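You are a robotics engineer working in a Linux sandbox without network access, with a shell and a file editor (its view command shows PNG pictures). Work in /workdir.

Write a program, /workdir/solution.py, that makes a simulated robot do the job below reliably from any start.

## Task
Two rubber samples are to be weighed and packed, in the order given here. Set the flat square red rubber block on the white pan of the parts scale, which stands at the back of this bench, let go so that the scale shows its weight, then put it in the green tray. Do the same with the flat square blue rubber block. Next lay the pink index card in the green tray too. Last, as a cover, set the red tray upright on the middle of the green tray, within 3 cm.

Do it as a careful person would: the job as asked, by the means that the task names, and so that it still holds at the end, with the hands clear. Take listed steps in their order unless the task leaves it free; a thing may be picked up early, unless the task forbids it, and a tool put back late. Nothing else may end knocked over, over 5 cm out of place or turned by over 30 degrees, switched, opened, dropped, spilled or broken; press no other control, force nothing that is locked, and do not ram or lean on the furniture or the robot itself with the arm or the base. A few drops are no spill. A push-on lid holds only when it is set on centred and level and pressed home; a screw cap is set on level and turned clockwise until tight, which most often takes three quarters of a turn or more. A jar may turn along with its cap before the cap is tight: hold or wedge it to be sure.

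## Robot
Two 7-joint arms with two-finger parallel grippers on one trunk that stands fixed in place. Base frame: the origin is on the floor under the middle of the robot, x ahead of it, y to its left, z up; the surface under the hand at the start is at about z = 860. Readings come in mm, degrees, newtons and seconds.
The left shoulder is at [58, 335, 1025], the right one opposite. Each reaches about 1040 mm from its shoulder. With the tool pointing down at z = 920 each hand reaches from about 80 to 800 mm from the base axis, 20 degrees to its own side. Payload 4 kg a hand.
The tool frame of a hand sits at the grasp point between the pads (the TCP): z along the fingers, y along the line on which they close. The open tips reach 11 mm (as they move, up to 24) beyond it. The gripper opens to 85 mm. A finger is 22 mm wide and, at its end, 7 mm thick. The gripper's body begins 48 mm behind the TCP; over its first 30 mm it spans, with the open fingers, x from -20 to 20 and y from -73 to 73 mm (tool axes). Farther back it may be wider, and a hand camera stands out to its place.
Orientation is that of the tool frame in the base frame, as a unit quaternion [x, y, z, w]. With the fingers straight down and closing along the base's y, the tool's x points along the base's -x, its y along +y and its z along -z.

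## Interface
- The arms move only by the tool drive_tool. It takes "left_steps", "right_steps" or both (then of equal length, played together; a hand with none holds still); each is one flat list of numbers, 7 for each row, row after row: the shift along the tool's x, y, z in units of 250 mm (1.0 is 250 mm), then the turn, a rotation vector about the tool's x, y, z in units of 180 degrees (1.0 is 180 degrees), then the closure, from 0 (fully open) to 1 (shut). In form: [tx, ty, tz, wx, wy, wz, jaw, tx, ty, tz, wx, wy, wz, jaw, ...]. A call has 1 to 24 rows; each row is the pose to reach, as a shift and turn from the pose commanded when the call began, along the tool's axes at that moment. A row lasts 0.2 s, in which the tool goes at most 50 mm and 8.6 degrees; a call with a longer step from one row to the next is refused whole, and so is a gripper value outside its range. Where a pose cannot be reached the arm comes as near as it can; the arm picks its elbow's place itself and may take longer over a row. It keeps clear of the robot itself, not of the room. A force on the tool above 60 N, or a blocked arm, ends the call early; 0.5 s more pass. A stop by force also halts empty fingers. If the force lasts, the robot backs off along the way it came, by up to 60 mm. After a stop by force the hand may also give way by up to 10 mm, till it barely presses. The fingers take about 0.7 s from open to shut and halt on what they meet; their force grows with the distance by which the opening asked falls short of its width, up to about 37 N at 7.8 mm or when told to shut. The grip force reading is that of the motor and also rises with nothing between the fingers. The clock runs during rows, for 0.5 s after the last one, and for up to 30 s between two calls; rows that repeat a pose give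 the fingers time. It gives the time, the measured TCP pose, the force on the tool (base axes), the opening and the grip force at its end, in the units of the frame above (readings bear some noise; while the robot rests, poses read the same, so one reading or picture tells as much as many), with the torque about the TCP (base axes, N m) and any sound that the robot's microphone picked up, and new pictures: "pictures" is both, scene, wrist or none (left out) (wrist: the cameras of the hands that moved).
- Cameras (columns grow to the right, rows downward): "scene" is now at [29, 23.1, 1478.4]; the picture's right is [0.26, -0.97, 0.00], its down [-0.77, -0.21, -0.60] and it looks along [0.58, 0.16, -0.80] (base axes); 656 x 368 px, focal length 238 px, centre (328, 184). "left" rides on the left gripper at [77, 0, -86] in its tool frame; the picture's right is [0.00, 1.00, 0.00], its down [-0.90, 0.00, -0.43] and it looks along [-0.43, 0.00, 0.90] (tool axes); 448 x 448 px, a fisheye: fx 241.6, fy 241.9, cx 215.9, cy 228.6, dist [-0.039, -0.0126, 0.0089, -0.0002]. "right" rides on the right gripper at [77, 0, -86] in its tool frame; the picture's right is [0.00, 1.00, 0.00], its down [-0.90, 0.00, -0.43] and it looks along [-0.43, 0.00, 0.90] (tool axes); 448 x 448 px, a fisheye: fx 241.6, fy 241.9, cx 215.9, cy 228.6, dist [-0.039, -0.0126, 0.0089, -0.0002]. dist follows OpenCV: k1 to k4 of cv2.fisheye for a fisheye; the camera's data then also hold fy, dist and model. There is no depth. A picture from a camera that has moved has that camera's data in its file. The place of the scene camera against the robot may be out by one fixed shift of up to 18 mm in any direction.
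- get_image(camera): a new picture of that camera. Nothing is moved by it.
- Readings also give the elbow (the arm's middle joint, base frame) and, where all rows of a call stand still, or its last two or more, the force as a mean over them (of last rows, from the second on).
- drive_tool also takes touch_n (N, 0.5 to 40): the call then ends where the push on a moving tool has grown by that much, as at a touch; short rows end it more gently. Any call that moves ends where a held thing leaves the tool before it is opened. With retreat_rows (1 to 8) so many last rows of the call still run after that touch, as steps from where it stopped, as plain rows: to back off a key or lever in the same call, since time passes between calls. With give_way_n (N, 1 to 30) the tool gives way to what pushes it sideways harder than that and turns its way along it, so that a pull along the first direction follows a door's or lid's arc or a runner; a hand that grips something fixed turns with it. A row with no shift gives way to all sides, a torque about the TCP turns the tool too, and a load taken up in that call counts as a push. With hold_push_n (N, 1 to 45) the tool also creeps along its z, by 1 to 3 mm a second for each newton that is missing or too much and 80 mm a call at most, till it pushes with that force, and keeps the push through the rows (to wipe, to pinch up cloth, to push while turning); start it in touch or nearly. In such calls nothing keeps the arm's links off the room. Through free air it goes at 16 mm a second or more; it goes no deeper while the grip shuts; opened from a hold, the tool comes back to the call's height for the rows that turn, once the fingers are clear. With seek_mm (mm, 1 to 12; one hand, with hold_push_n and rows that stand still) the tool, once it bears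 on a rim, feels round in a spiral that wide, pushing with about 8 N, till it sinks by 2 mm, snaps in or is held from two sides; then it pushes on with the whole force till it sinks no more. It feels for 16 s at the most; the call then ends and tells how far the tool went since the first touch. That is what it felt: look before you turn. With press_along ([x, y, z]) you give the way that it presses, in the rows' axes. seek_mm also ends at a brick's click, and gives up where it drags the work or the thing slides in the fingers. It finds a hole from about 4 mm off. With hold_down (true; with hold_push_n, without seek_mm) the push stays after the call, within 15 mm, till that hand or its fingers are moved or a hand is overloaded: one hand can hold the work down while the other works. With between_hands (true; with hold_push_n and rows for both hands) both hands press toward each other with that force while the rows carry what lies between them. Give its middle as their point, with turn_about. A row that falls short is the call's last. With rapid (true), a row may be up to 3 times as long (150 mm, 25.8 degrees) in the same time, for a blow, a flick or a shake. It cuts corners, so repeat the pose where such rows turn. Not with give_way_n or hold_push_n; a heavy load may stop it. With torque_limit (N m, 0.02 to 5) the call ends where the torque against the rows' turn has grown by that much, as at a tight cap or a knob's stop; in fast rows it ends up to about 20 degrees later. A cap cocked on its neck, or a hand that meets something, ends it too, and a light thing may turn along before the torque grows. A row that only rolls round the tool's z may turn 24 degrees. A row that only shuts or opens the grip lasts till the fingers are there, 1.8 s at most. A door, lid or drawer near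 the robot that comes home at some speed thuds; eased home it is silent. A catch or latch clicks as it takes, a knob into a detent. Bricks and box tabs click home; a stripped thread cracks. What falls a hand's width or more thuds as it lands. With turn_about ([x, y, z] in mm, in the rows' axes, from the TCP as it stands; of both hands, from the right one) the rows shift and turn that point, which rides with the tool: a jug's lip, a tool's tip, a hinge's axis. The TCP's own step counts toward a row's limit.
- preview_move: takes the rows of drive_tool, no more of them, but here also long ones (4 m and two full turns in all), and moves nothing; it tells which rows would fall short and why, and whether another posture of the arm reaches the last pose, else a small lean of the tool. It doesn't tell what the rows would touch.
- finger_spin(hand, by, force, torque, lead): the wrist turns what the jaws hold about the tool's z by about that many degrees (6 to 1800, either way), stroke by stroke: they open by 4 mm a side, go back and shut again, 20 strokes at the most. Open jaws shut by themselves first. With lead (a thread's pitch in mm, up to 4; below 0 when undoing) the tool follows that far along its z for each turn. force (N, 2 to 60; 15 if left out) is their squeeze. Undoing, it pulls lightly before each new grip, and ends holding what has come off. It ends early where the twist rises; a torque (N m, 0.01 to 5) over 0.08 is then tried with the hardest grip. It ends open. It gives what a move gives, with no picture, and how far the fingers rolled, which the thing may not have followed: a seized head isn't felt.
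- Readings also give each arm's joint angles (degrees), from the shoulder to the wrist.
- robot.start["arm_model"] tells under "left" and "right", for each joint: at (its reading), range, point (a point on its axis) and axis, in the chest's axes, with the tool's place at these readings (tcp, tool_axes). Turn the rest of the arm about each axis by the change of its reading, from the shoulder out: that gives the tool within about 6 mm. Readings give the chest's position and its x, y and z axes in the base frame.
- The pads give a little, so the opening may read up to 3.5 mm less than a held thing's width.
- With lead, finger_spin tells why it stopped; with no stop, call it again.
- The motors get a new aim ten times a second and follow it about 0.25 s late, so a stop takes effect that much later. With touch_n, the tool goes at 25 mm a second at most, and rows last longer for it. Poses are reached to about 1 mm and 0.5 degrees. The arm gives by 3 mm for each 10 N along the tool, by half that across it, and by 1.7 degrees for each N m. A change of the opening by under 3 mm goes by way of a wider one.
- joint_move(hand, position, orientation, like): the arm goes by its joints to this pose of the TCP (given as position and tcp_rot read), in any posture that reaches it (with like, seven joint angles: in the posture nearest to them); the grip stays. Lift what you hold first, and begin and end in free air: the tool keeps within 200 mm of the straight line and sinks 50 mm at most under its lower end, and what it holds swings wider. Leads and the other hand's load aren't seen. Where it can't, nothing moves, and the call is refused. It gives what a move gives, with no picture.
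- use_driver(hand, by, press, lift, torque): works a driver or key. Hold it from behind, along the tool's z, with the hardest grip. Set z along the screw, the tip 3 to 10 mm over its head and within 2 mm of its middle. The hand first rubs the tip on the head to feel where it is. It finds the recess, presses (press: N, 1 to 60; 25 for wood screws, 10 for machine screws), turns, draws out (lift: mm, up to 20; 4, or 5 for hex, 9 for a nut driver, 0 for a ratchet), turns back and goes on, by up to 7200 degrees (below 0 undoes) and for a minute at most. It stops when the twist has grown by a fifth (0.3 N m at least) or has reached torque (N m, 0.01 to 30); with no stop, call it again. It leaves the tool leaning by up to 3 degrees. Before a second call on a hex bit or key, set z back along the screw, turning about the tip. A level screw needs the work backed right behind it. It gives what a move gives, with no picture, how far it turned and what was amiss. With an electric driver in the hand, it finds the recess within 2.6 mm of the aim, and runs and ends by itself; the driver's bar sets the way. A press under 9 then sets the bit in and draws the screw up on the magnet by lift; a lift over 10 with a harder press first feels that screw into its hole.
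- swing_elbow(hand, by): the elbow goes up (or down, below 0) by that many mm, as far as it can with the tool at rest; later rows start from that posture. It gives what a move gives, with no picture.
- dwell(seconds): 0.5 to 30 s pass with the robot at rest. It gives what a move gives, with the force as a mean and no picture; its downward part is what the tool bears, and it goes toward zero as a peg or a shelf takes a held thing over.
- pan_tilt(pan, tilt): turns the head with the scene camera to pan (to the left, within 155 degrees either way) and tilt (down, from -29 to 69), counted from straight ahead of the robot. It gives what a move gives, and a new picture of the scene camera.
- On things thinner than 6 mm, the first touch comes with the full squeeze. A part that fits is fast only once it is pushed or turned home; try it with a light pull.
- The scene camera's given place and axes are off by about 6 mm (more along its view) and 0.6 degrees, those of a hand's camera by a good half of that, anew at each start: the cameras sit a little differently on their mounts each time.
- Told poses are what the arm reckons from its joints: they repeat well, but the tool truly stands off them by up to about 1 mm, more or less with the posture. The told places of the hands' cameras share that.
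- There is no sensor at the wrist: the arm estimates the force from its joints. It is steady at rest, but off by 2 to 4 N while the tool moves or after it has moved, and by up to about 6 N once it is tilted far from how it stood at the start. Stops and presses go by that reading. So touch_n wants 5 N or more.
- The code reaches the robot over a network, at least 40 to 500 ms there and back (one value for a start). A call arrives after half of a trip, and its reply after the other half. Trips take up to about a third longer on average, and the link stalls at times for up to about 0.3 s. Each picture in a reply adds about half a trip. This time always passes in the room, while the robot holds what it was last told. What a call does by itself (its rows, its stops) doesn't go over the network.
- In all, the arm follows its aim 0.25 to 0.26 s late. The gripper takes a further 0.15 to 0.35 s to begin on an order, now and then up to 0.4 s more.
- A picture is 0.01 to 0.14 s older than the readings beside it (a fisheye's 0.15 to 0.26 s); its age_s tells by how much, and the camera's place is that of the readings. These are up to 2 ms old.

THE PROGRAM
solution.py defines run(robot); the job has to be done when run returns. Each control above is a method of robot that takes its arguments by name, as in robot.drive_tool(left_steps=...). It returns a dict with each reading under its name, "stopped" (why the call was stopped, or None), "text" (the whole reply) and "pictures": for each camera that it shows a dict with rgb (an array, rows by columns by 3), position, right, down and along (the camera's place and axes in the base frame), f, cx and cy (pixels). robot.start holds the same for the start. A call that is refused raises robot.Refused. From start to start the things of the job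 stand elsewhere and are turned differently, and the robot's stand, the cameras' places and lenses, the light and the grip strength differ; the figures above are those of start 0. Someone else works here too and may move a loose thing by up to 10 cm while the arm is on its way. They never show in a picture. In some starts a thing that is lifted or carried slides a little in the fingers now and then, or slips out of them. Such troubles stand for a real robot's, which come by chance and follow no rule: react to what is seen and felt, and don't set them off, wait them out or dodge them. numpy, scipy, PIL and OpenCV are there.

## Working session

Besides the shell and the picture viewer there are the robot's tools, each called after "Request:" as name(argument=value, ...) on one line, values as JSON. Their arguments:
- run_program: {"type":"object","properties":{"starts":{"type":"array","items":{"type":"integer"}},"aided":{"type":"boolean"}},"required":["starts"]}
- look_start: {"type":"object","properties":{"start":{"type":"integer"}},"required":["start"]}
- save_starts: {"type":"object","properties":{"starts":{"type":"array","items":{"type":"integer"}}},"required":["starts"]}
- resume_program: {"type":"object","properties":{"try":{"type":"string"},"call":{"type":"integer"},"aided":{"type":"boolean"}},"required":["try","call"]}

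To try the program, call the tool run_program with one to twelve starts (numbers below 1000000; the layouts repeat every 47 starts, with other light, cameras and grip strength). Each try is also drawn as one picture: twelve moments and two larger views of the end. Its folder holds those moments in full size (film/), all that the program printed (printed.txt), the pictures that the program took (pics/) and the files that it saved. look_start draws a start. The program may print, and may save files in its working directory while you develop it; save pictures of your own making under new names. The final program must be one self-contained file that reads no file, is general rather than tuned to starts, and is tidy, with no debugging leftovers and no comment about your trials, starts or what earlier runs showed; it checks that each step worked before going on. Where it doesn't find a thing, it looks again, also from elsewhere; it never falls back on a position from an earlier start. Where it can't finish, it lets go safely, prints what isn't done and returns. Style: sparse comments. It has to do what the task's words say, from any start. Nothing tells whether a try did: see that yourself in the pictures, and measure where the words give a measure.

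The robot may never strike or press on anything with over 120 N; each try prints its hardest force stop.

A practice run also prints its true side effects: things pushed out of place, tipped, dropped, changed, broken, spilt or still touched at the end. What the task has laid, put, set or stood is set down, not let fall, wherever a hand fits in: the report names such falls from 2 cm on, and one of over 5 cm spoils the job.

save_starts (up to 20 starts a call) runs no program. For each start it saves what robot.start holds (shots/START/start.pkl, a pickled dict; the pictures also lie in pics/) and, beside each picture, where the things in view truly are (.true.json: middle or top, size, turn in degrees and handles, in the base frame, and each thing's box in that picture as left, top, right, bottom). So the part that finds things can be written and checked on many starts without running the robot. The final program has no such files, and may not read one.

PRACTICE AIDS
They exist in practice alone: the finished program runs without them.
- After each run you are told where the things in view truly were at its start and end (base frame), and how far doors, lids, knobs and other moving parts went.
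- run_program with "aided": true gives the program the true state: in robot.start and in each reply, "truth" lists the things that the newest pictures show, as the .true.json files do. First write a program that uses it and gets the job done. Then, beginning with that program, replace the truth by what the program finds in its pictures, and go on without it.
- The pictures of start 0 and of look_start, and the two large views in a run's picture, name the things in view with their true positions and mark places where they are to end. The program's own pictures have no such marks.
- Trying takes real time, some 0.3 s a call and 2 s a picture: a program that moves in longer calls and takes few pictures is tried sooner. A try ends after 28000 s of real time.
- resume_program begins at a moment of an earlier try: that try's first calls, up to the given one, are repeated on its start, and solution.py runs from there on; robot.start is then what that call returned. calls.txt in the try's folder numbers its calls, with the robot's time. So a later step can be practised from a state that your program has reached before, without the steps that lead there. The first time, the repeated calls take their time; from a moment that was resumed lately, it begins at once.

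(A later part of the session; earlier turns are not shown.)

View /workdir/dev/m.png

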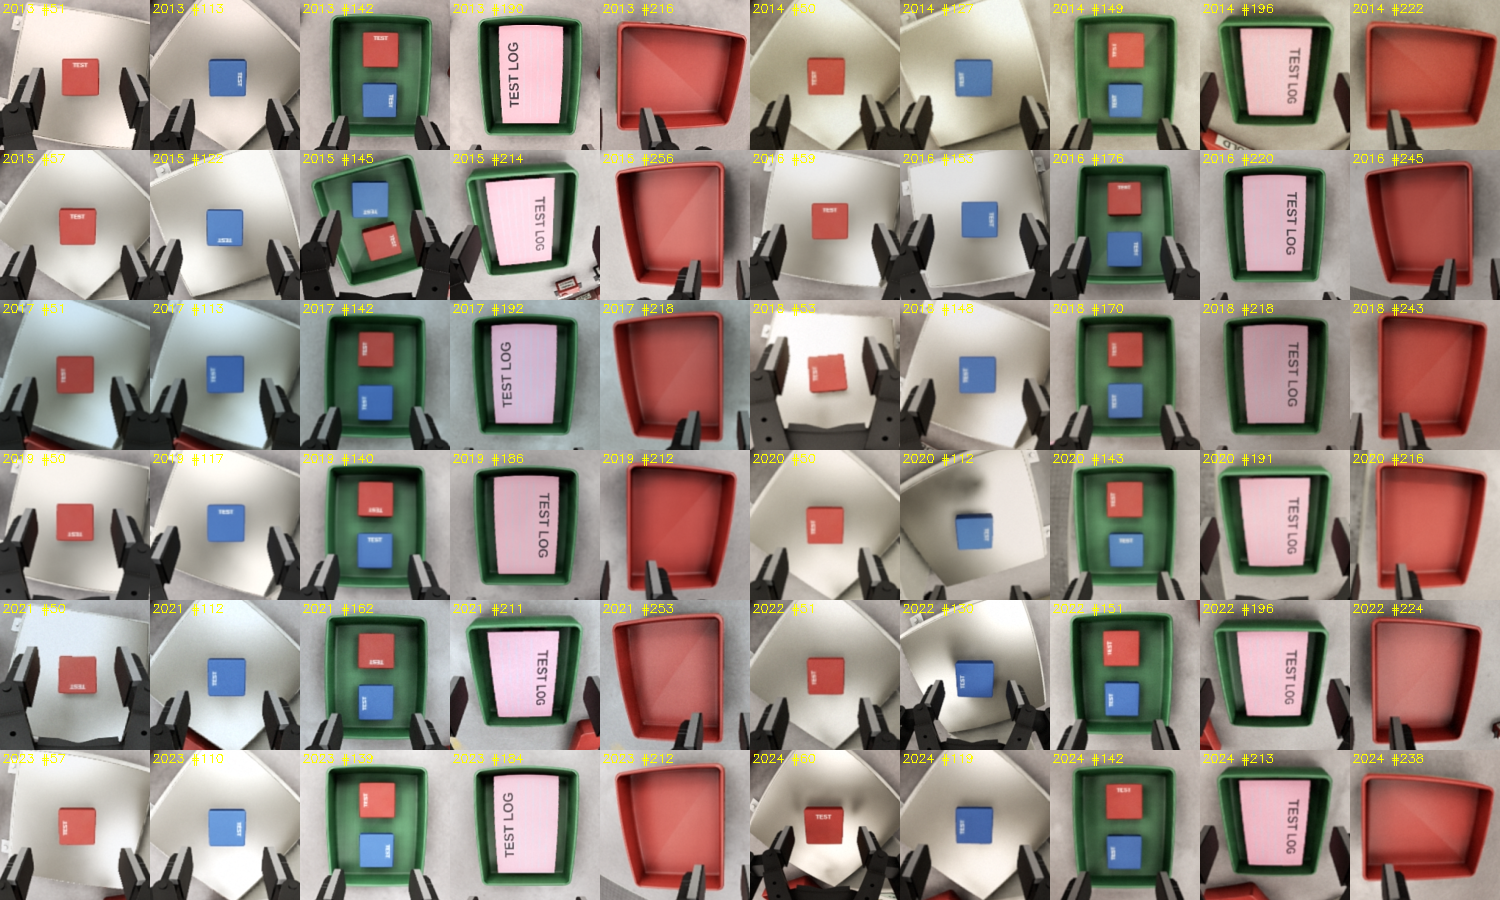

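Request:
run_program(starts=[2025,2026,2027,2028,2029,2030,2031,2032,2033,2034,2035,2036])

```text
start 2025: the program ran to its end; ended at 397 s after 191 calls; force stops 0; side effects: none; picture: runs/042_start2025/film.png
truly, at the start (base frame, mm): rubber sample middle [607.0, 227.0, 868.0], turned 158.0 degrees; parts scale pan top [485.0, -255.0, 898.0], turned 180.0 degrees; green parts tray middle [723.0, 79.0, 877.0], turned -117.0 degrees; rubber sample middle [398.0, 79.0, 868.0], turned -70.0 degrees; index card middle [421.0, 259.0, 861.0], turned -26.0 degrees; red parts tray middle [445.0, -54.0, 877.0], turned -96.0 degrees; parts scale power switch middle [358.0, -188.0, 927.0], turned to 44.0 degrees (shut 0.0, open 44.0); parts scale tare button middle [305.0, -189.0, 917.0], slid to -0.0 (shut 0.0, open 3.0); parts scale load cell middle [485.0, -255.0, 895.0], slid to 0.0 (shut -1.0, open 4.0); parts scale hold button middle [252.0, -189.0, 917.0], slid to -0.0 (shut 0.0, open 3.0); nose cone middle [240.0, -73.0, 897.0], turned 177.0 degrees; servo tester pulse dial middle [693.0, -186.0, 921.0], turned to 0.0 degrees (shut 0.0, open 100.0); rubber stamp middle [240.0, 100.0, 899.0], turned 180.0 degrees; parts scale cord middle [295.0, -414.0, 874.0]; servo tester middle [770.0, -230.0, 920.0], turned 180.0 degrees; servo tester power switch middle [773.0, -180.0, 920.0], turned to -0.0 degrees (shut 0.0, open 44.0)
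truly, at the end (base frame, mm): parts scale pan top [485.0, -255.0, 898.0], turned 180.0 degrees; green parts tray middle [723.0, 79.0, 877.0], turned -117.0 degrees; red parts tray middle [723.0, 78.0, 912.0], turned -117.0 degrees; parts scale plug middle [285.0, -496.0, 960.0], turned 180.0 degrees; servo middle [760.0, -83.0, 878.0], turned 175.0 degrees; servo middle [840.0, -83.0, 878.0], turned -173.0 degrees; servo tester pulse dial middle [693.0, -186.0, 921.0], turned to 0.0 degrees (shut 0.0, open 100.0); servo tester power switch middle [773.0, -180.0, 920.0], turned to -0.0 degrees (shut 0.0, open 44.0); parts scale cord middle [295.0, -414.0, 874.0]; servo middle [920.0, -83.0, 878.0], turned -178.0 degrees; servo tester middle [770.0, -230.0, 920.0], turned 180.0 degrees; parts scale load cell middle [485.0, -255.0, 895.0], slid to -0.0 (shut -1.0, open 4.0)
truly, parts that move: parts scale power switch turns from 0 (shut) to 44 (open) degrees: 44 at the start, 44 to 44 on the way, 44 at the end; parts scale tare button slides from 0 (shut) to 3 (open) mm: -0 at the start, -0 to -0 on the way, -0 at the end; parts scale load cell slides from -1 (shut) to 4 (open) mm: 0 at the start, 0 to 0.3 on the way, -0 at the end; parts scale hold button slides from 0 (shut) to 3 (open) mm: -0 at the start, -0 to -0 on the way, -0 at the end; servo tester pulse dial turns from 0 (shut) to 100 (open) degrees: 0 at the start, 0 to 0 on the way, 0 at the end; servo tester power switch turns from 0 (shut) to 44 (open) degrees: -0 at the start, -0 to -0 on the way, -0 at the end; hardness tester zero button slides from 0 (shut) to 3 (open) mm: -0 at the start, -0 to -0 on the way, -0 at the end; hardness tester ram slides from 0 (shut) to 46 (open) mm: 0 at the start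, 0 to 0 on the way, 0 at the end
Done.

start 2026: the program ran to its end; ended at 494 s after 249 calls; force stops 0; side effects: none; picture: runs/042_start2026/film.png
truly, at the start (base frame, mm): rubber sample middle [823.0, 193.0, 868.0], turned 33.0 degrees; parts scale pan top [485.0, -255.0, 898.0], turned 180.0 degrees; green parts tray middle [615.0, 243.0, 877.0], turned -155.0 degrees; rubber sample middle [319.0, 232.0, 868.0], turned -83.0 degrees; index card middle [430.0, 273.0, 861.0], turned -147.0 degrees; red parts tray middle [421.0, 93.0, 877.0], turned 178.0 degrees; parts scale power switch middle [358.0, -188.0, 927.0], turned to 44.0 degrees (shut 0.0, open 44.0); parts scale tare button middle [305.0, -189.0, 917.0], slid to -0.0 (shut 0.0, open 3.0); parts scale load cell middle [485.0, -255.0, 895.0], slid to 0.0 (shut -1.0, open 4.0); parts scale hold button middle [252.0, -189.0, 917.0], slid to -0.0 (shut 0.0, open 3.0); servo tester pulse dial middle [693.0, -186.0, 921.0], turned to 0.0 degrees (shut 0.0, open 100.0); nose cone middle [240.0, 0.0, 897.0], turned 177.0 degrees; rubber stamp middle [240.0, 100.0, 899.0], turned 180.0 degrees; servo tester power switch middle [773.0, -180.0, 920.0], turned to -0.0 degrees (shut 0.0, open 44.0); servo tester middle [770.0, -230.0, 920.0], turned 180.0 degrees; parts scale cord middle [295.0, -414.0, 874.0]
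truly, at the end (base frame, mm): parts scale pan top [485.0, -255.0, 898.0], turned 180.0 degrees; green parts tray middle [615.0, 243.0, 877.0], turned -155.0 degrees; red parts tray middle [615.0, 243.0, 912.0], turned -155.0 degrees; parts scale plug middle [285.0, -496.0, 960.0], turned 180.0 degrees; parts scale cord middle [295.0, -414.0, 874.0]; servo middle [760.0, -10.0, 878.0], turned 175.0 degrees; preparation bench spare motor drawer middle [480.0, 135.0, 693.0], slid to 0.0 (shut 0.0, open 328.0); servo middle [840.0, -10.0, 878.0], turned -173.0 degrees; rubber stamp middle [240.0, 100.0, 899.0], turned 180.0 degrees
truly, parts that move: parts scale power switch turns from 0 (shut) to 44 (open) degrees: 44 at the start, 44 to 44 on the way, 44 at the end; parts scale tare button slides from 0 (shut) to 3 (open) mm: -0 at the start, -0 to -0 on the way, -0 at the end; parts scale load cell slides from -1 (shut) to 4 (open) mm: 0 at the start, 0 to 0.2 on the way, -0 at the end; parts scale hold button slides from 0 (shut) to 3 (open) mm: -0 at the start, -0 to -0 on the way, -0 at the end; servo tester pulse dial turns from 0 (shut) to 100 (open) degrees: 0 at the start, 0 to 0 on the way, 0 at the end; servo tester power switch turns from 0 (shut) to 44 (open) degrees: -0 at the start, -0 to -0 on the way, -0 at the end; hardness tester zero button slides from 0 (shut) to 3 (open) mm: -0 at the start, -0 to -0 on the way, -0 at the end; hardness tester ram slides from 0 (shut) to 46 (open) mm: 0 at the start, 0 to 0 on the way, 0 at the end
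Setback: the red block slipped out of the fingers.
Setback: the red block slipped out of the fingers.
Setback: the index card slipped out of the fingers.
Done.

start 2027: the program ran to its end; ended at 407 s after 191 calls; force stops 0; side effects: none; picture: runs/042_start2027/film.png
truly, at the start (base frame, mm): rubber sample middle [964.0, 200.0, 868.0], turned 74.0 degrees; parts scale pan top [485.0, -255.0, 898.0], turned 180.0 degrees; green parts tray middle [625.0, 225.0, 877.0], turned -59.0 degrees; rubber sample middle [228.0, 203.0, 868.0], turned 83.0 degrees; index card middle [340.0, 225.0, 861.0], turned 58.0 degrees; red parts tray middle [444.0, -27.0, 877.0], turned 118.0 degrees; parts scale power switch middle [358.0, -188.0, 927.0], turned to 44.0 degrees (shut 0.0, open 44.0); parts scale tare button middle [305.0, -189.0, 917.0], slid to -0.0 (shut 0.0, open 3.0); parts scale hold button middle [252.0, -189.0, 917.0], slid to -0.0 (shut 0.0, open 3.0); nose cone middle [240.0, 24.0, 897.0], turned 177.0 degrees; rubber stamp middle [240.0, 100.0, 899.0], turned 180.0 degrees; parts scale load cell middle [485.0, -255.0, 895.0], slid to 0.0 (shut -1.0, open 4.0); servo tester pulse dial middle [693.0, -186.0, 921.0], turned to 0.0 degrees (shut 0.0, open 100.0)
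truly, at the end (base frame, mm): parts scale pan top [485.0, -255.0, 898.0], turned 180.0 degrees; green parts tray middle [625.0, 225.0, 877.0], turned -59.0 degrees; red parts tray middle [626.0, 224.0, 912.0], turned 121.0 degrees; parts scale plug middle [285.0, -496.0, 960.0], turned 180.0 degrees; servo middle [760.0, 14.0, 878.0], turned 175.0 degrees; parts scale cord middle [295.0, -414.0, 874.0]; servo middle [840.0, 14.0, 878.0], turned -173.0 degrees; rubber stamp middle [240.0, 100.0, 899.0], turned 180.0 degrees; nose cone middle [240.0, 24.0, 897.0], turned 177.0 degrees; servo tester pulse dial middle [693.0, -186.0, 921.0], turned to 0.0 degrees (shut 0.0, open 100.0); servo middle [920.0, 14.0, 878.0], turned -178.0 degrees
truly, parts that move: parts scale power switch turns from 0 (shut) to 44 (open) degrees: 44 at the start, 44 to 44 on the way, 44 at the end; parts scale tare button slides from 0 (shut) to 3 (open) mm: -0 at the start, -0 to -0 on the way, -0 at the end; parts scale hold button slides from 0 (shut) to 3 (open) mm: -0 at the start, -0 to -0 on the way, -0 at the end; parts scale load cell slides from -1 (shut) to 4 (open) mm: 0 at the start, 0 to 0.3 on the way, -0 at the end; servo tester pulse dial turns from 0 (shut) to 100 (open) degrees: 0 at the start, 0 to 0 on the way, 0 at the end; servo tester power switch turns from 0 (shut) to 44 (open) degrees: -0 at the start, -0 to -0 on the way, -0 at the end; hardness tester zero button slides from 0 (shut) to 3 (open) mm: -0 at the start, -0 to -0 on the way, -0 at the end; hardness tester ram slides from 0 (shut) to 46 (open) mm: 0 at the start, 0 to 0 on the way, 0 at the end
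Done.

start 2028: the program ran to its end; ended at 481 s after 230 calls; force stops 0; side effects: none; picture: runs/042_start2028/film.png
truly, at the start (base frame, mm): rubber sample middle [853.0, 91.0, 868.0], turned 78.0 degrees; parts scale pan top [485.0, -255.0, 898.0], turned 180.0 degrees; green parts tray middle [576.0, 77.0, 877.0], turned 24.0 degrees; rubber sample middle [210.0, 237.0, 868.0], turned -120.0 degrees; index card middle [520.0, 265.0, 861.0], turned 63.0 degrees; red parts tray middle [331.0, -54.0, 877.0], turned 178.0 degrees; parts scale power switch middle [358.0, -188.0, 927.0], turned to 44.0 degrees (shut 0.0, open 44.0); parts scale tare button middle [305.0, -189.0, 917.0], slid to -0.0 (shut 0.0, open 3.0); parts scale load cell middle [485.0, -255.0, 895.0], slid to 0.0 (shut -1.0, open 4.0); parts scale hold button middle [252.0, -189.0, 917.0], slid to -0.0 (shut 0.0, open 3.0); rubber stamp middle [240.0, 100.0, 899.0], turned 180.0 degrees; servo tester pulse dial middle [693.0, -186.0, 921.0], turned to 0.0 degrees (shut 0.0, open 100.0); parts scale plug middle [285.0, -496.0, 960.0], turned 180.0 degrees; nose cone middle [199.0, -40.0, 897.0], turned 177.0 degrees; parts scale cord middle [295.0, -414.0, 874.0]; servo tester middle [770.0, -230.0, 920.0], turned 180.0 degrees
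truly, at the end (base frame, mm): parts scale pan top [485.0, -255.0, 898.0], turned 180.0 degrees; green parts tray middle [576.0, 77.0, 877.0], turned 24.0 degrees; red parts tray middle [576.0, 76.0, 912.0], turned -155.0 degrees; parts scale plug middle [285.0, -496.0, 960.0], turned 180.0 degrees; servo middle [719.0, -50.0, 878.0], turned 175.0 degrees; parts scale cord middle [295.0, -414.0, 874.0]; servo middle [799.0, -50.0, 878.0], turned -173.0 degrees; rubber stamp middle [240.0, 100.0, 899.0], turned 180.0 degrees; servo tester pulse dial middle [693.0, -186.0, 921.0], turned to 0.0 degrees (shut 0.0, open 100.0); servo tester power switch middle [773.0, -180.0, 920.0], turned to -0.0 degrees (shut 0.0, open 44.0); servo middle [879.0, -50.0, 878.0], turned -178.0 degrees; parts scale load cell middle [485.0, -255.0, 895.0], slid to -0.0 (shut -1.0, open 4.0); parts scale tare button middle [305.0, -189.0, 917.0], slid to -0.0 (shut 0.0, open 3.0); nose cone middle [199.0, -40.0, 897.0], turned 177.0 degrees
truly, parts that move: parts scale power switch turns from 0 (shut) to 44 (open) degrees: 44 at the start, 44 to 44 on the way, 44 at the end; parts scale tare button slides from 0 (shut) to 3 (open) mm: -0 at the start, -0 to -0 on the way, -0 at the end; parts scale load cell slides from -1 (shut) to 4 (open) mm: 0 at the start, 0 to 0.3 on the way, -0 at the end; parts scale hold button slides from 0 (shut) to 3 (open) mm: -0 at the start, -0 to -0 on the way, -0 at the end; servo tester pulse dial turns from 0 (shut) to 100 (open) degrees: 0 at the start, 0 to 0 on the way, 0 at the end; servo tester power switch turns from 0 (shut) to 44 (open) degrees: -0 at the start, -0 to -0 on the way, -0 at the end; hardness tester zero button slides from 0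 (shut) to 3 (open) mm: -0 at the start, -0 to -0 on the way, -0 at the end; hardness tester ram slides from 0 (shut) to 46 (open) mm: 0 at the start, 0 to 0 on the way, 0 at the end
Setback: the red block slipped out of the fingers.
Setback: the blue block slipped out of the fingers.
Done.

start 2029: the program ran to its end; ended at 296 s after 181 calls; force stops 0; side effects: none; picture: runs/042_start2029/film.png
truly, at the start (base frame, mm): rubber sample middle [956.0, 288.0, 868.0], turned 61.0 degrees; parts scale pan top [485.0, -255.0, 898.0], turned 180.0 degrees; green parts tray middle [594.0, 249.0, 877.0], turned -78.0 degrees; rubber sample middle [453.0, 137.0, 868.0], turned -177.0 degrees; index card middle [368.0, 158.0, 861.0], turned 80.0 degrees; red parts tray middle [566.0, -24.0, 877.0], turned -136.0 degrees; parts scale power switch middle [358.0, -188.0, 927.0], turned to 44.0 degrees (shut 0.0, open 44.0); parts scale tare button middle [305.0, -189.0, 917.0], slid to -0.0 (shut 0.0, open 3.0); parts scale load cell middle [485.0, -255.0, 895.0], slid to 0.0 (shut -1.0, open 4.0); parts scale hold button middle [252.0, -189.0, 917.0], slid to -0.0 (shut 0.0, open 3.0); servo tester pulse dial middle [693.0, -186.0, 921.0], turned to 0.0 degrees (shut 0.0, open 100.0); nose cone middle [240.0, 22.0, 897.0], turned 177.0 degrees; rubber stamp middle [240.0, 100.0, 899.0], turned 180.0 degrees; servo tester power switch middle [773.0, -180.0, 920.0], turned to -0.0 degrees (shut 0.0, open 44.0); servo tester middle [770.0, -230.0, 920.0], turned 180.0 degrees; parts scale cord middle [295.0, -414.0, 874.0]
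truly, at the end (base frame, mm): parts scale pan top [485.0, -255.0, 898.0], turned 180.0 degrees; green parts tray middle [594.0, 249.0, 877.0], turned -78.0 degrees; red parts tray middle [596.0, 249.0, 912.0], turned -78.0 degrees; parts scale plug middle [285.0, -496.0, 960.0], turned 180.0 degrees; parts scale cord middle [295.0, -414.0, 874.0]; servo middle [760.0, 12.0, 878.0], turned 175.0 degrees; preparation bench spare motor drawer middle [480.0, 135.0, 693.0], slid to 0.0 (shut 0.0, open 328.0); rubber stamp middle [240.0, 100.0, 899.0], turned 180.0 degrees
truly, parts that move: parts scale power switch turns from 0 (shut) to 44 (open) degrees: 44 at the start, 44 to 44 on the way, 44 at the end; parts scale tare button slides from 0 (shut) to 3 (open) mm: -0 at the start, -0 to -0 on the way, -0 at the end; parts scale load cell slides from -1 (shut) to 4 (open) mm: 0 at the start, 0 to 0.3 on the way, -0 at the end; parts scale hold button slides from 0 (shut) to 3 (open) mm: -0 at the start, -0 to -0 on the way, -0 at the end; servo tester pulse dial turns from 0 (shut) to 100 (open) degrees: 0 at the start, 0 to 0 on the way, 0 at the end; servo tester power switch turns from 0 (shut) to 44 (open) degrees: -0 at the start, -0 to -0 on the way, -0 at the end; hardness tester zero button slides from 0 (shut) to 3 (open) mm: -0 at the start, -0 to -0 on the way, -0 at the end; hardness tester ram slides from 0 (shut) to 46 (open) mm: 0 at the start, 0 to 0 on the way, 0 at the end
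Done.

start 2030: the program ran to its end; ended at 445 s after 223 calls; force stops 0; side effects: none; picture: runs/042_start2030/film.png
truly, at the start (base frame, mm): rubber sample middle [730.0, 130.0, 868.0], turned 136.0 degrees; parts scale pan top [535.0, -305.0, 898.0], turned 180.0 degrees; green parts tray middle [650.0, -8.0, 877.0], turned 180.0 degrees; rubber sample middle [301.0, 202.0, 868.0], turned -47.0 degrees; index card middle [458.0, 154.0, 861.0], turned 147.0 degrees; red parts tray middle [452.0, -104.0, 877.0], turned 92.0 degrees; parts scale power switch middle [408.0, -238.0, 927.0], turned to 44.0 degrees (shut 0.0, open 44.0); parts scale tare button middle [355.0, -239.0, 917.0], slid to -0.0 (shut 0.0, open 3.0); parts scale hold button middle [302.0, -239.0, 917.0], slid to -0.0 (shut 0.0, open 3.0); nose cone middle [290.0, -128.0, 897.0], turned 177.0 degrees; parts scale load cell middle [535.0, -305.0, 895.0], slid to 0.0 (shut -1.0, open 4.0); rubber stamp middle [290.0, 50.0, 899.0], turned 180.0 degrees; servo tester pulse dial middle [743.0, -236.0, 921.0], turned to 0.0 degrees (shut 0.0, open 100.0); parts scale cord middle [345.0, -464.0, 874.0]; parts scale plug middle [335.0, -546.0, 960.0], turned 180.0 degrees
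truly, at the end (base frame, mm): parts scale pan top [535.0, -305.0, 898.0], turned 180.0 degrees; green parts tray middle [651.0, -9.0, 877.0], turned 180.0 degrees; red parts tray middle [651.0, -9.0, 912.0], turned 180.0 degrees; parts scale plug middle [335.0, -546.0, 960.0], turned 180.0 degrees; servo middle [810.0, -138.0, 878.0], turned 175.0 degrees; servo tester pulse dial middle [743.0, -236.0, 921.0], turned to 0.0 degrees (shut 0.0, open 100.0); parts scale cord middle [345.0, -464.0, 874.0]; servo middle [890.0, -138.0, 878.0], turned -173.0 degrees; parts scale power switch middle [408.0, -238.0, 927.0], turned to 44.0 degrees (shut 0.0, open 44.0); rubber stamp middle [290.0, 50.0, 899.0], turned 180.0 degrees; servo tester middle [820.0, -280.0, 920.0], turned 180.0 degrees; parts scale load cell middle [535.0, -305.0, 895.0], slid to -0.0 (shut -1.0, open 4.0); servo middle [970.0, -138.0, 878.0], turned -178.0 degrees; parts scale hold button middle [302.0, -239.0, 917.0], slid to -0.0 (shut 0.0, open 3.0); parts scale tare button middle [355.0, -239.0, 917.0], slid to -0.0 (shut 0.0, open 3.0); nose cone middle [290.0, -128.0, 897.0], turned 177.0 degrees
truly, parts that move: parts scale power switch turns from 0 (shut) to 44 (open) degrees: 44 at the start, 44 to 44 on the way, 44 at the end; parts scale tare button slides from 0 (shut) to 3 (open) mm: -0 at the start, -0 to -0 on the way, -0 at the end; parts scale hold button slides from 0 (shut) to 3 (open) mm: -0 at the start, -0 to -0 on the way, -0 at the end; parts scale load cell slides from -1 (shut) to 4 (open) mm: 0 at the start, 0 to 0.2 on the way, -0 at the end; servo tester pulse dial turns from 0 (shut) to 100 (open) degrees: 0 at the start, 0 to 0 on the way, 0 at the end; servo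 tester power switch turns from 0 (shut) to 44 (open) degrees: -0 at the start, -0 to -0 on the way, -0 at the end
Setback: the blue block slipped out of the fingers.
Setback: the index card slipped out of the fingers.
Setback: the index card slipped out of the fingers.
Done.

start 2031: the program ran to its end; ended at 322 s after 184 calls; force stops 0; side effects: none; picture: runs/042_start2031/film.png
truly, at the start (base frame, mm): rubber sample middle [954.0, 61.0, 868.0], turned 159.0 degrees; parts scale pan top [535.0, -305.0, 898.0], turned 180.0 degrees; green parts tray middle [654.0, 138.0, 877.0], turned -93.0 degrees; rubber sample middle [290.0, 183.0, 868.0], turned 71.0 degrees; index card middle [432.0, 178.0, 861.0], turned -60.0 degrees; red parts tray middle [612.0, -65.0, 877.0], turned 165.0 degrees; parts scale power switch middle [408.0, -238.0, 927.0], turned to 44.0 degrees (shut 0.0, open 44.0); parts scale tare button middle [355.0, -239.0, 917.0], slid to -0.0 (shut 0.0, open 3.0); parts scale hold button middle [302.0, -239.0, 917.0], slid to -0.0 (shut 0.0, open 3.0); parts scale load cell middle [535.0, -305.0, 895.0], slid to 0.0 (shut -1.0, open 4.0); nose cone middle [290.0, -58.0, 897.0], turned 177.0 degrees; rubber stamp middle [290.0, 50.0, 899.0], turned 180.0 degrees; servo tester pulse dial middle [743.0, -236.0, 921.0], turned to 0.0 degrees (shut 0.0, open 100.0); parts scale cord middle [345.0, -464.0, 874.0]; parts scale plug middle [335.0, -546.0, 960.0], turned 180.0 degrees
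truly, at the end (base frame, mm): parts scale pan top [535.0, -305.0, 898.0], turned 180.0 degrees; green parts tray middle [654.0, 138.0, 877.0], turned -93.0 degrees; red parts tray middle [654.0, 137.0, 912.0], turned 87.0 degrees; parts scale plug middle [335.0, -546.0, 960.0], turned 180.0 degrees; servo middle [810.0, -68.0, 878.0], turned 175.0 degrees; servo middle [890.0, -68.0, 878.0], turned -173.0 degrees; parts scale cord middle [345.0, -464.0, 874.0]; servo middle [970.0, -68.0, 878.0], turned -178.0 degrees; servo tester pulse dial middle [743.0, -236.0, 921.0], turned to 0.0 degrees (shut 0.0, open 100.0); parts scale hold button middle [302.0, -239.0, 917.0], slid to -0.0 (shut 0.0, open 3.0); parts scale tare button middle [355.0, -239.0, 917.0], slid to -0.0 (shut 0.0, open 3.0)
truly, parts that move: parts scale power switch turns from 0 (shut) to 44 (open) degrees: 44 at the start, 44 to 44 on the way, 44 at the end; parts scale tare button slides from 0 (shut) to 3 (open) mm: -0 at the start, -0 to -0 on the way, -0 at the end; parts scale hold button slides from 0 (shut) to 3 (open) mm: -0 at the start, -0 to -0 on the way, -0 at the end; parts scale load cell slides from -1 (shut) to 4 (open) mm: 0 at the start, 0 to 0.2 on the way, -0 at the end; servo tester pulse dial turns from 0 (shut) to 100 (open) degrees: 0 at the start, 0 to 0 on the way, 0 at the end; servo tester power switch turns from 0 (shut) to 44 (open) degrees: -0 at the start, -0 to -0 on the way, -0 at the end; hardness tester zero button slides from 0 (shut) to 3 (open) mm: -0 at the start, -0 to -0 on the way, -0 at the end; hardness tester ram slides from 0 (shut) to 46 (open) mm: 0 at the start, 0 to 0 on the way, 0 at the end
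Done.

start 2032: the program ran to its end; ended at 311 s after 183 calls; force stops 0; side effects: none; picture: runs/042_start2032/film.png
truly, at the start (base frame, mm): rubber sample middle [867.0, 58.0, 868.0], turned 109.0 degrees; parts scale pan top [535.0, -255.0, 898.0], turned 180.0 degrees; green parts tray middle [623.0, 179.0, 877.0], turned 131.0 degrees; rubber sample middle [460.0, 70.0, 868.0], turned 127.0 degrees; index card middle [293.0, 217.0, 861.0], turned 69.0 degrees; red parts tray middle [419.0, -40.0, 877.0], turned 177.0 degrees; parts scale power switch middle [408.0, -188.0, 927.0], turned to 44.0 degrees (shut 0.0, open 44.0); parts scale tare button middle [355.0, -189.0, 917.0], slid to -0.0 (shut 0.0, open 3.0); parts scale hold button middle [302.0, -189.0, 917.0], slid to -0.0 (shut 0.0, open 3.0); rubber stamp middle [290.0, 100.0, 899.0], turned 180.0 degrees; parts scale load cell middle [535.0, -255.0, 895.0], slid to 0.0 (shut -1.0, open 4.0); nose cone middle [259.0, -40.0, 897.0], turned 177.0 degrees; servo tester pulse dial middle [743.0, -186.0, 921.0], turned to 0.0 degrees (shut 0.0, open 100.0); parts scale cord middle [345.0, -414.0, 874.0]; servo middle [779.0, -50.0, 878.0], turned 175.0 degrees; parts scale plug middle [335.0, -496.0, 960.0], turned 180.0 degrees
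truly, at the end (base frame, mm): parts scale pan top [535.0, -255.0, 898.0], turned 180.0 degrees; green parts tray middle [624.0, 178.0, 877.0], turned 131.0 degrees; red parts tray middle [624.0, 178.0, 912.0], turned 131.0 degrees; parts scale plug middle [335.0, -496.0, 960.0], turned 180.0 degrees; servo middle [779.0, -50.0, 878.0], turned 175.0 degrees; parts scale cord middle [345.0, -414.0, 874.0]; servo middle [859.0, -50.0, 878.0], turned -173.0 degrees; servo middle [939.0, -50.0, 878.0], turned -178.0 degrees; servo tester pulse dial middle [743.0, -186.0, 921.0], turned to 0.0 degrees (shut 0.0, open 100.0); rubber stamp middle [290.0, 100.0, 899.0], turned 180.0 degrees
truly, parts that move: parts scale power switch turns from 0 (shut) to 44 (open) degrees: 44 at the start, 44 to 44 on the way, 44 at the end; parts scale tare button slides from 0 (shut) to 3 (open) mm: -0 at the start, -0 to -0 on the way, -0 at the end; parts scale hold button slides from 0 (shut) to 3 (open) mm: -0 at the start, -0 to -0 on the way, -0 at the end; parts scale load cell slides from -1 (shut) to 4 (open) mm: 0 at the start, 0 to 0.3 on the way, -0 at the end; servo tester pulse dial turns from 0 (shut) to 100 (open) degrees: 0 at the start, 0 to 0 on the way, 0 at the end; servo tester power switch turns from 0 (shut) to 44 (open) degrees: -0 at the start, -0 to -0 on the way, -0 at the end; hardness tester zero button slides from 0 (shut) to 3 (open) mm: -0 at the start, -0 to -0 on the way, -0 at the end; servo tester pointer turns from -50 (shut) to 50 (open) degrees: 0 at the start, 0 to 0 on the way, 0 at the end
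Done.

start 2033: the program ran to its end; ended at 323 s after 198 calls; force stops 0; side effects: none; picture: runs/042_start2033/film.png
truly, at the start (base frame, mm): rubber sample middle [804.0, 159.0, 868.0], turned 52.0 degrees; parts scale pan top [535.0, -305.0, 898.0], turned -180.0 degrees; green parts tray middle [622.0, 132.0, 877.0], turned -105.0 degrees; rubber sample middle [319.0, 138.0, 868.0], turned -78.0 degrees; index card middle [443.0, 107.0, 861.0], turned 63.0 degrees; red parts tray middle [540.0, -66.0, 877.0], turned -25.0 degrees; parts scale power switch middle [408.0, -238.0, 927.0], turned to 44.0 degrees (shut 0.0, open 44.0); parts scale tare button middle [355.0, -239.0, 917.0], slid to -0.0 (shut 0.0, open 3.0); parts scale hold button middle [302.0, -239.0, 917.0], slid to -0.0 (shut 0.0, open 3.0); rubber stamp middle [290.0, 50.0, 899.0], turned -180.0 degrees; nose cone middle [238.0, -90.0, 897.0], turned 177.0 degrees; parts scale load cell middle [535.0, -305.0, 895.0], slid to 0.0 (shut -1.0, open 4.0)
truly, at the end (base frame, mm): parts scale pan top [535.0, -305.0, 898.0], turned -180.0 degrees; green parts tray middle [622.0, 132.0, 877.0], turned -105.0 degrees; red parts tray middle [623.0, 132.0, 912.0], turned -105.0 degrees; parts scale plug middle [335.0, -546.0, 960.0], turned 180.0 degrees; servo middle [758.0, -100.0, 878.0], turned 175.0 degrees; servo middle [838.0, -100.0, 878.0], turned -173.0 degrees; parts scale cord middle [346.0, -464.0, 874.0]; servo middle [918.0, -100.0, 878.0], turned -178.0 degrees; servo tester pulse dial middle [743.0, -236.0, 921.0], turned to 0.0 degrees (shut 0.0, open 100.0); rubber stamp middle [290.0, 50.0, 899.0], turned -180.0 degrees; parts scale hold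 button middle [302.0, -239.0, 917.0], slid to -0.0 (shut 0.0, open 3.0); parts scale tare button middle [355.0, -239.0, 917.0], slid to -0.0 (shut 0.0, open 3.0)
truly, parts that move: parts scale power switch turns from 0 (shut) to 44 (open) degrees: 44 at the start, 44 to 44 on the way, 44 at the end; parts scale tare button slides from 0 (shut) to 3 (open) mm: -0 at the start, -0 to -0 on the way, -0 at the end; parts scale hold button slides from 0 (shut) to 3 (open) mm: -0 at the start, -0 to -0 on the way, -0 at the end; parts scale load cell slides from -1 (shut) to 4 (open) mm: 0 at the start, 0 to 0.2 on the way, -0 at the end; servo tester pulse dial turns from 0 (shut) to 100 (open) degrees: 0 at the start, 0 to 0 on the way, 0 at the end; servo tester power switch turns from 0 (shut) to 44 (open) degrees: -0 at the start, -0 to -0 on the way, -0 at the end; hardness tester zero button slides from 0 (shut) to 3 (open) mm: -0 at the start, -0 to -0 on the way, -0 at the end
Setback: the index card slipped out of the fingers.
Done.

start 2034: the program ran to its end; ended at 361 s after 181 calls; force stops 0; side effects: none; picture: runs/042_start2034/film.png
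truly, at the start (base frame, mm): rubber sample middle [672.0, 226.0, 868.0], turned 34.0 degrees; parts scale pan top [485.0, -255.0, 898.0], turned 180.0 degrees; green parts tray middle [678.0, 71.0, 877.0], turned 140.0 degrees; rubber sample middle [195.0, 184.0, 868.0], turned -40.0 degrees; index card middle [326.0, 224.0, 861.0], turned -112.0 degrees; red parts tray middle [375.0, -85.0, 877.0], turned 173.0 degrees; parts scale power switch middle [358.0, -188.0, 927.0], turned to 44.0 degrees (shut 0.0, open 44.0); parts scale tare button middle [305.0, -189.0, 917.0], slid to -0.0 (shut 0.0, open 3.0); parts scale hold button middle [252.0, -189.0, 917.0], slid to -0.0 (shut 0.0, open 3.0); parts scale load cell middle [485.0, -255.0, 895.0], slid to 0.0 (shut -1.0, open 4.0); nose cone middle [186.0, -40.0, 897.0], turned 177.0 degrees; rubber stamp middle [240.0, 100.0, 899.0], turned 180.0 degrees; parts scale cord middle [295.0, -414.0, 874.0]; servo tester pulse dial middle [693.0, -186.0, 921.0], turned to 0.0 degrees (shut 0.0, open 100.0); parts scale plug middle [285.0, -496.0, 960.0], turned 180.0 degrees
truly, at the end (base frame, mm): parts scale pan top [485.0, -255.0, 898.0], turned 180.0 degrees; green parts tray middle [678.0, 71.0, 877.0], turned 139.0 degrees; red parts tray middle [679.0, 71.0, 912.0], turned 140.0 degrees; parts scale plug middle [285.0, -496.0, 960.0], turned 180.0 degrees; servo middle [706.0, -50.0, 878.0], turned 175.0 degrees; servo middle [786.0, -50.0, 878.0], turned -173.0 degrees; servo middle [866.0, -50.0, 878.0], turned -178.0 degrees; servo tester power switch middle [773.0, -180.0, 920.0], turned to -0.0 degrees (shut 0.0, open 44.0); servo tester pulse dial middle [693.0, -186.0, 921.0], turned to 0.0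 degrees (shut 0.0, open 100.0); parts scale cord middle [295.0, -414.0, 874.0]; servo tester middle [770.0, -230.0, 920.0], turned 180.0 degrees
truly, parts that move: parts scale power switch turns from 0 (shut) to 44 (open) degrees: 44 at the start, 44 to 44 on the way, 44 at the end; parts scale tare button slides from 0 (shut) to 3 (open) mm: -0 at the start, -0 to -0 on the way, -0 at the end; parts scale hold button slides from 0 (shut) to 3 (open) mm: -0 at the start, -0 to -0 on the way, -0 at the end; parts scale load cell slides from -1 (shut) to 4 (open) mm: 0 at the start, 0 to 0.3 on the way, -0 at the end; servo tester pulse dial turns from 0 (shut) to 100 (open) degrees: 0 at the start, 0 to 0 on the way, 0 at the end; preparation bench spare motor drawer slides from 0 (shut) to 328 (open) mm: 0 at the start, 0 to 0 on the way, 0 at the end; servo tester power switch turns from 0 (shut) to 44 (open) degrees: -0 at the start, -0 to -0 on the way, -0 at the end; hardness tester zero button slides from 0 (shut) to 3 (open) mm: -0 at the start, -0 to -0 on the way, -0 at the end
Done.

start 2035: the program ran to its end; ended at 312 s after 182 calls; force stops 0; side effects: none; picture: runs/042_start2035/film.png
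truly, at the start (base frame, mm): rubber sample middle [864.0, 220.0, 868.0], turned -151.0 degrees; parts scale pan top [485.0, -255.0, 898.0], turned 180.0 degrees; green parts tray middle [627.0, 89.0, 877.0], turned 164.0 degrees; rubber sample middle [314.0, 259.0, 868.0], turned -40.0 degrees; index card middle [452.0, 266.0, 861.0], turned -128.0 degrees; red parts tray middle [390.0, 4.0, 877.0], turned 92.0 degrees; parts scale power switch middle [358.0, -188.0, 927.0], turned to 44.0 degrees (shut 0.0, open 44.0); parts scale tare button middle [305.0, -189.0, 917.0], slid to -0.0 (shut 0.0, open 3.0); parts scale load cell middle [485.0, -255.0, 895.0], slid to 0.0 (shut -1.0, open 4.0); parts scale hold button middle [252.0, -189.0, 917.0], slid to -0.0 (shut 0.0, open 3.0); rubber stamp middle [240.0, 100.0, 899.0], turned 180.0 degrees; servo tester pulse dial middle [693.0, -186.0, 921.0], turned to 0.0 degrees (shut 0.0, open 100.0); nose cone middle [201.0, -40.0, 897.0], turned 177.0 degrees; parts scale cord middle [295.0, -414.0, 874.0]; servo middle [721.0, -50.0, 878.0], turned 175.0 degrees; servo tester power switch middle [773.0, -180.0, 920.0], turned to -0.0 degrees (shut 0.0, open 44.0)
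truly, at the end (base frame, mm): parts scale pan top [485.0, -255.0, 898.0], turned 180.0 degrees; green parts tray middle [627.0, 89.0, 877.0], turned 164.0 degrees; red parts tray middle [628.0, 89.0, 912.0], turned 164.0 degrees; servo middle [721.0, -50.0, 878.0], turned 175.0 degrees; parts scale plug middle [285.0, -496.0, 960.0], turned 180.0 degrees; servo tester pulse dial middle [693.0, -186.0, 921.0], turned to 0.0 degrees (shut 0.0, open 100.0); servo middle [801.0, -50.0, 878.0], turned -173.0 degrees; servo tester power switch middle [773.0, -180.0, 920.0], turned to -0.0 degrees (shut 0.0, open 44.0); servo middle [881.0, -50.0, 878.0], turned -178.0 degrees; servo tester middle [770.0, -230.0, 920.0], turned 180.0 degrees; parts scale cord middle [295.0, -414.0, 874.0]; parts scale load cell middle [485.0, -255.0, 895.0], slid to -0.0 (shut -1.0, open 4.0); parts scale power switch middle [358.0, -188.0, 927.0], turned to 44.0 degrees (shut 0.0, open 44.0); parts scale tare button middle [305.0, -189.0, 917.0], slid to -0.0 (shut 0.0, open 3.0); rubber stamp middle [240.0, 100.0, 899.0], turned 180.0 degrees
truly, parts that move: parts scale power switch turns from 0 (shut) to 44 (open) degrees: 44 at the start, 44 to 44 on the way, 44 at the end; parts scale tare button slides from 0 (shut) to 3 (open) mm: -0 at the start, -0 to -0 on the way, -0 at the end; parts scale load cell slides from -1 (shut) to 4 (open) mm: 0 at the start, 0 to 0.2 on the way, -0 at the end; parts scale hold button slides from 0 (shut) to 3 (open) mm: -0 at the start, -0 to -0 on the way, -0 at the end; servo tester pulse dial turns from 0 (shut) to 100 (open) degrees: 0 at the start, 0 to 0 on the way, 0 at the end; servo tester power switch turns from 0 (shut) to 44 (open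) degrees: -0 at the start, -0 to -0 on the way, -0 at the end; hardness tester zero button slides from 0 (shut) to 3 (open) mm: -0 at the start, -0 to -0 on the way, -0 at the end; hardness tester ram slides from 0 (shut) to 46 (open) mm: 0 at the start, 0 to 0 on the way, 0 at the end
Done.

start 2036: the program ran to its end; ended at 373 s after 210 calls; force stops 0; side effects: none; picture: runs/042_start2036/film.png
truly, at the start (base frame, mm): rubber sample middle [863.0, 181.0, 868.0], turned 135.0 degrees; parts scale pan top [485.0, -255.0, 898.0], turned 180.0 degrees; green parts tray middle [717.0, 75.0, 877.0], turned 69.0 degrees; rubber sample middle [373.0, 114.0, 868.0], turned 91.0 degrees; index card middle [362.0, 221.0, 861.0], turned -97.0 degrees; red parts tray middle [418.0, -42.0, 877.0], turned 24.0 degrees; parts scale power switch middle [358.0, -188.0, 927.0], turned to 44.0 degrees (shut 0.0, open 44.0); parts scale tare button middle [305.0, -189.0, 917.0], slid to -0.0 (shut 0.0, open 3.0); parts scale load cell middle [485.0, -255.0, 895.0], slid to 0.0 (shut -1.0, open 4.0); parts scale hold button middle [252.0, -189.0, 917.0], slid to -0.0 (shut 0.0, open 3.0); rubber stamp middle [240.0, 100.0, 899.0], turned 180.0 degrees; nose cone middle [240.0, -84.0, 897.0], turned 177.0 degrees; servo tester pulse dial middle [693.0, -186.0, 921.0], turned to 0.0 degrees (shut 0.0, open 100.0); servo tester power switch middle [773.0, -180.0, 920.0], turned to -0.0 degrees (shut 0.0, open 44.0); parts scale cord middle [295.0, -414.0, 874.0]; servo tester middle [770.0, -230.0, 920.0], turned 180.0 degrees
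truly, at the end (base frame, mm): parts scale pan top [485.0, -255.0, 898.0], turned 180.0 degrees; green parts tray middle [718.0, 75.0, 877.0], turned 68.0 degrees; red parts tray middle [718.0, 74.0, 912.0], turned 68.0 degrees; parts scale plug middle [285.0, -496.0, 960.0], turned 180.0 degrees; servo middle [760.0, -94.0, 878.0], turned 175.0 degrees; servo tester pulse dial middle [693.0, -186.0, 921.0], turned to 0.0 degrees (shut 0.0, open 100.0); servo middle [840.0, -94.0, 878.0], turned -173.0 degrees; parts scale cord middle [295.0, -414.0, 874.0]; servo middle [920.0, -94.0, 878.0], turned -178.0 degrees; servo tester middle [770.0, -230.0, 920.0], turned 180.0 degrees; parts scale load cell middle [485.0, -255.0, 895.0], slid to -0.0 (shut -1.0, open 4.0); servo tester pointer middle [855.0, -267.0, 918.0], turned to 0.0 degrees (shut -50.0, open 50.0)
truly, parts that move: parts scale power switch turns from 0 (shut) to 44 (open) degrees: 44 at the start, 44 to 44 on the way, 44 at the end; parts scale tare button slides from 0 (shut) to 3 (open) mm: -0 at the start, -0 to -0 on the way, -0 at the end; parts scale load cell slides from -1 (shut) to 4 (open) mm: 0 at the start, 0 to 0.2 on the way, -0 at the end; parts scale hold button slides from 0 (shut) to 3 (open) mm: -0 at the start, -0 to -0 on the way, -0 at the end; servo tester pulse dial turns from 0 (shut) to 100 (open) degrees: 0 at the start, 0 to 0 on the way, 0 at the end; servo tester power switch turns from 0 (shut) to 44 (open) degrees: -0 at the start, -0 to -0 on the way, -0 at the end; hardness tester zero button slides from 0 (shut) to 3 (open) mm: -0 at the start, -0 to -0 on the way, -0 at the end; hardness tester ram slides from 0 (shut) to 46 (open) mm: 0 at the start, 0 to 0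 on the way, 0 at the end
Setback: the red block slipped out of the fingers.
Done.
```

```bash
cd /workdir && python3 dev/verify.py runs/042_* && ls -la dev/m.png
```

```text
-rw-r--r-- 1 agent agent 1767429 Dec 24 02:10 dev/m.png
```

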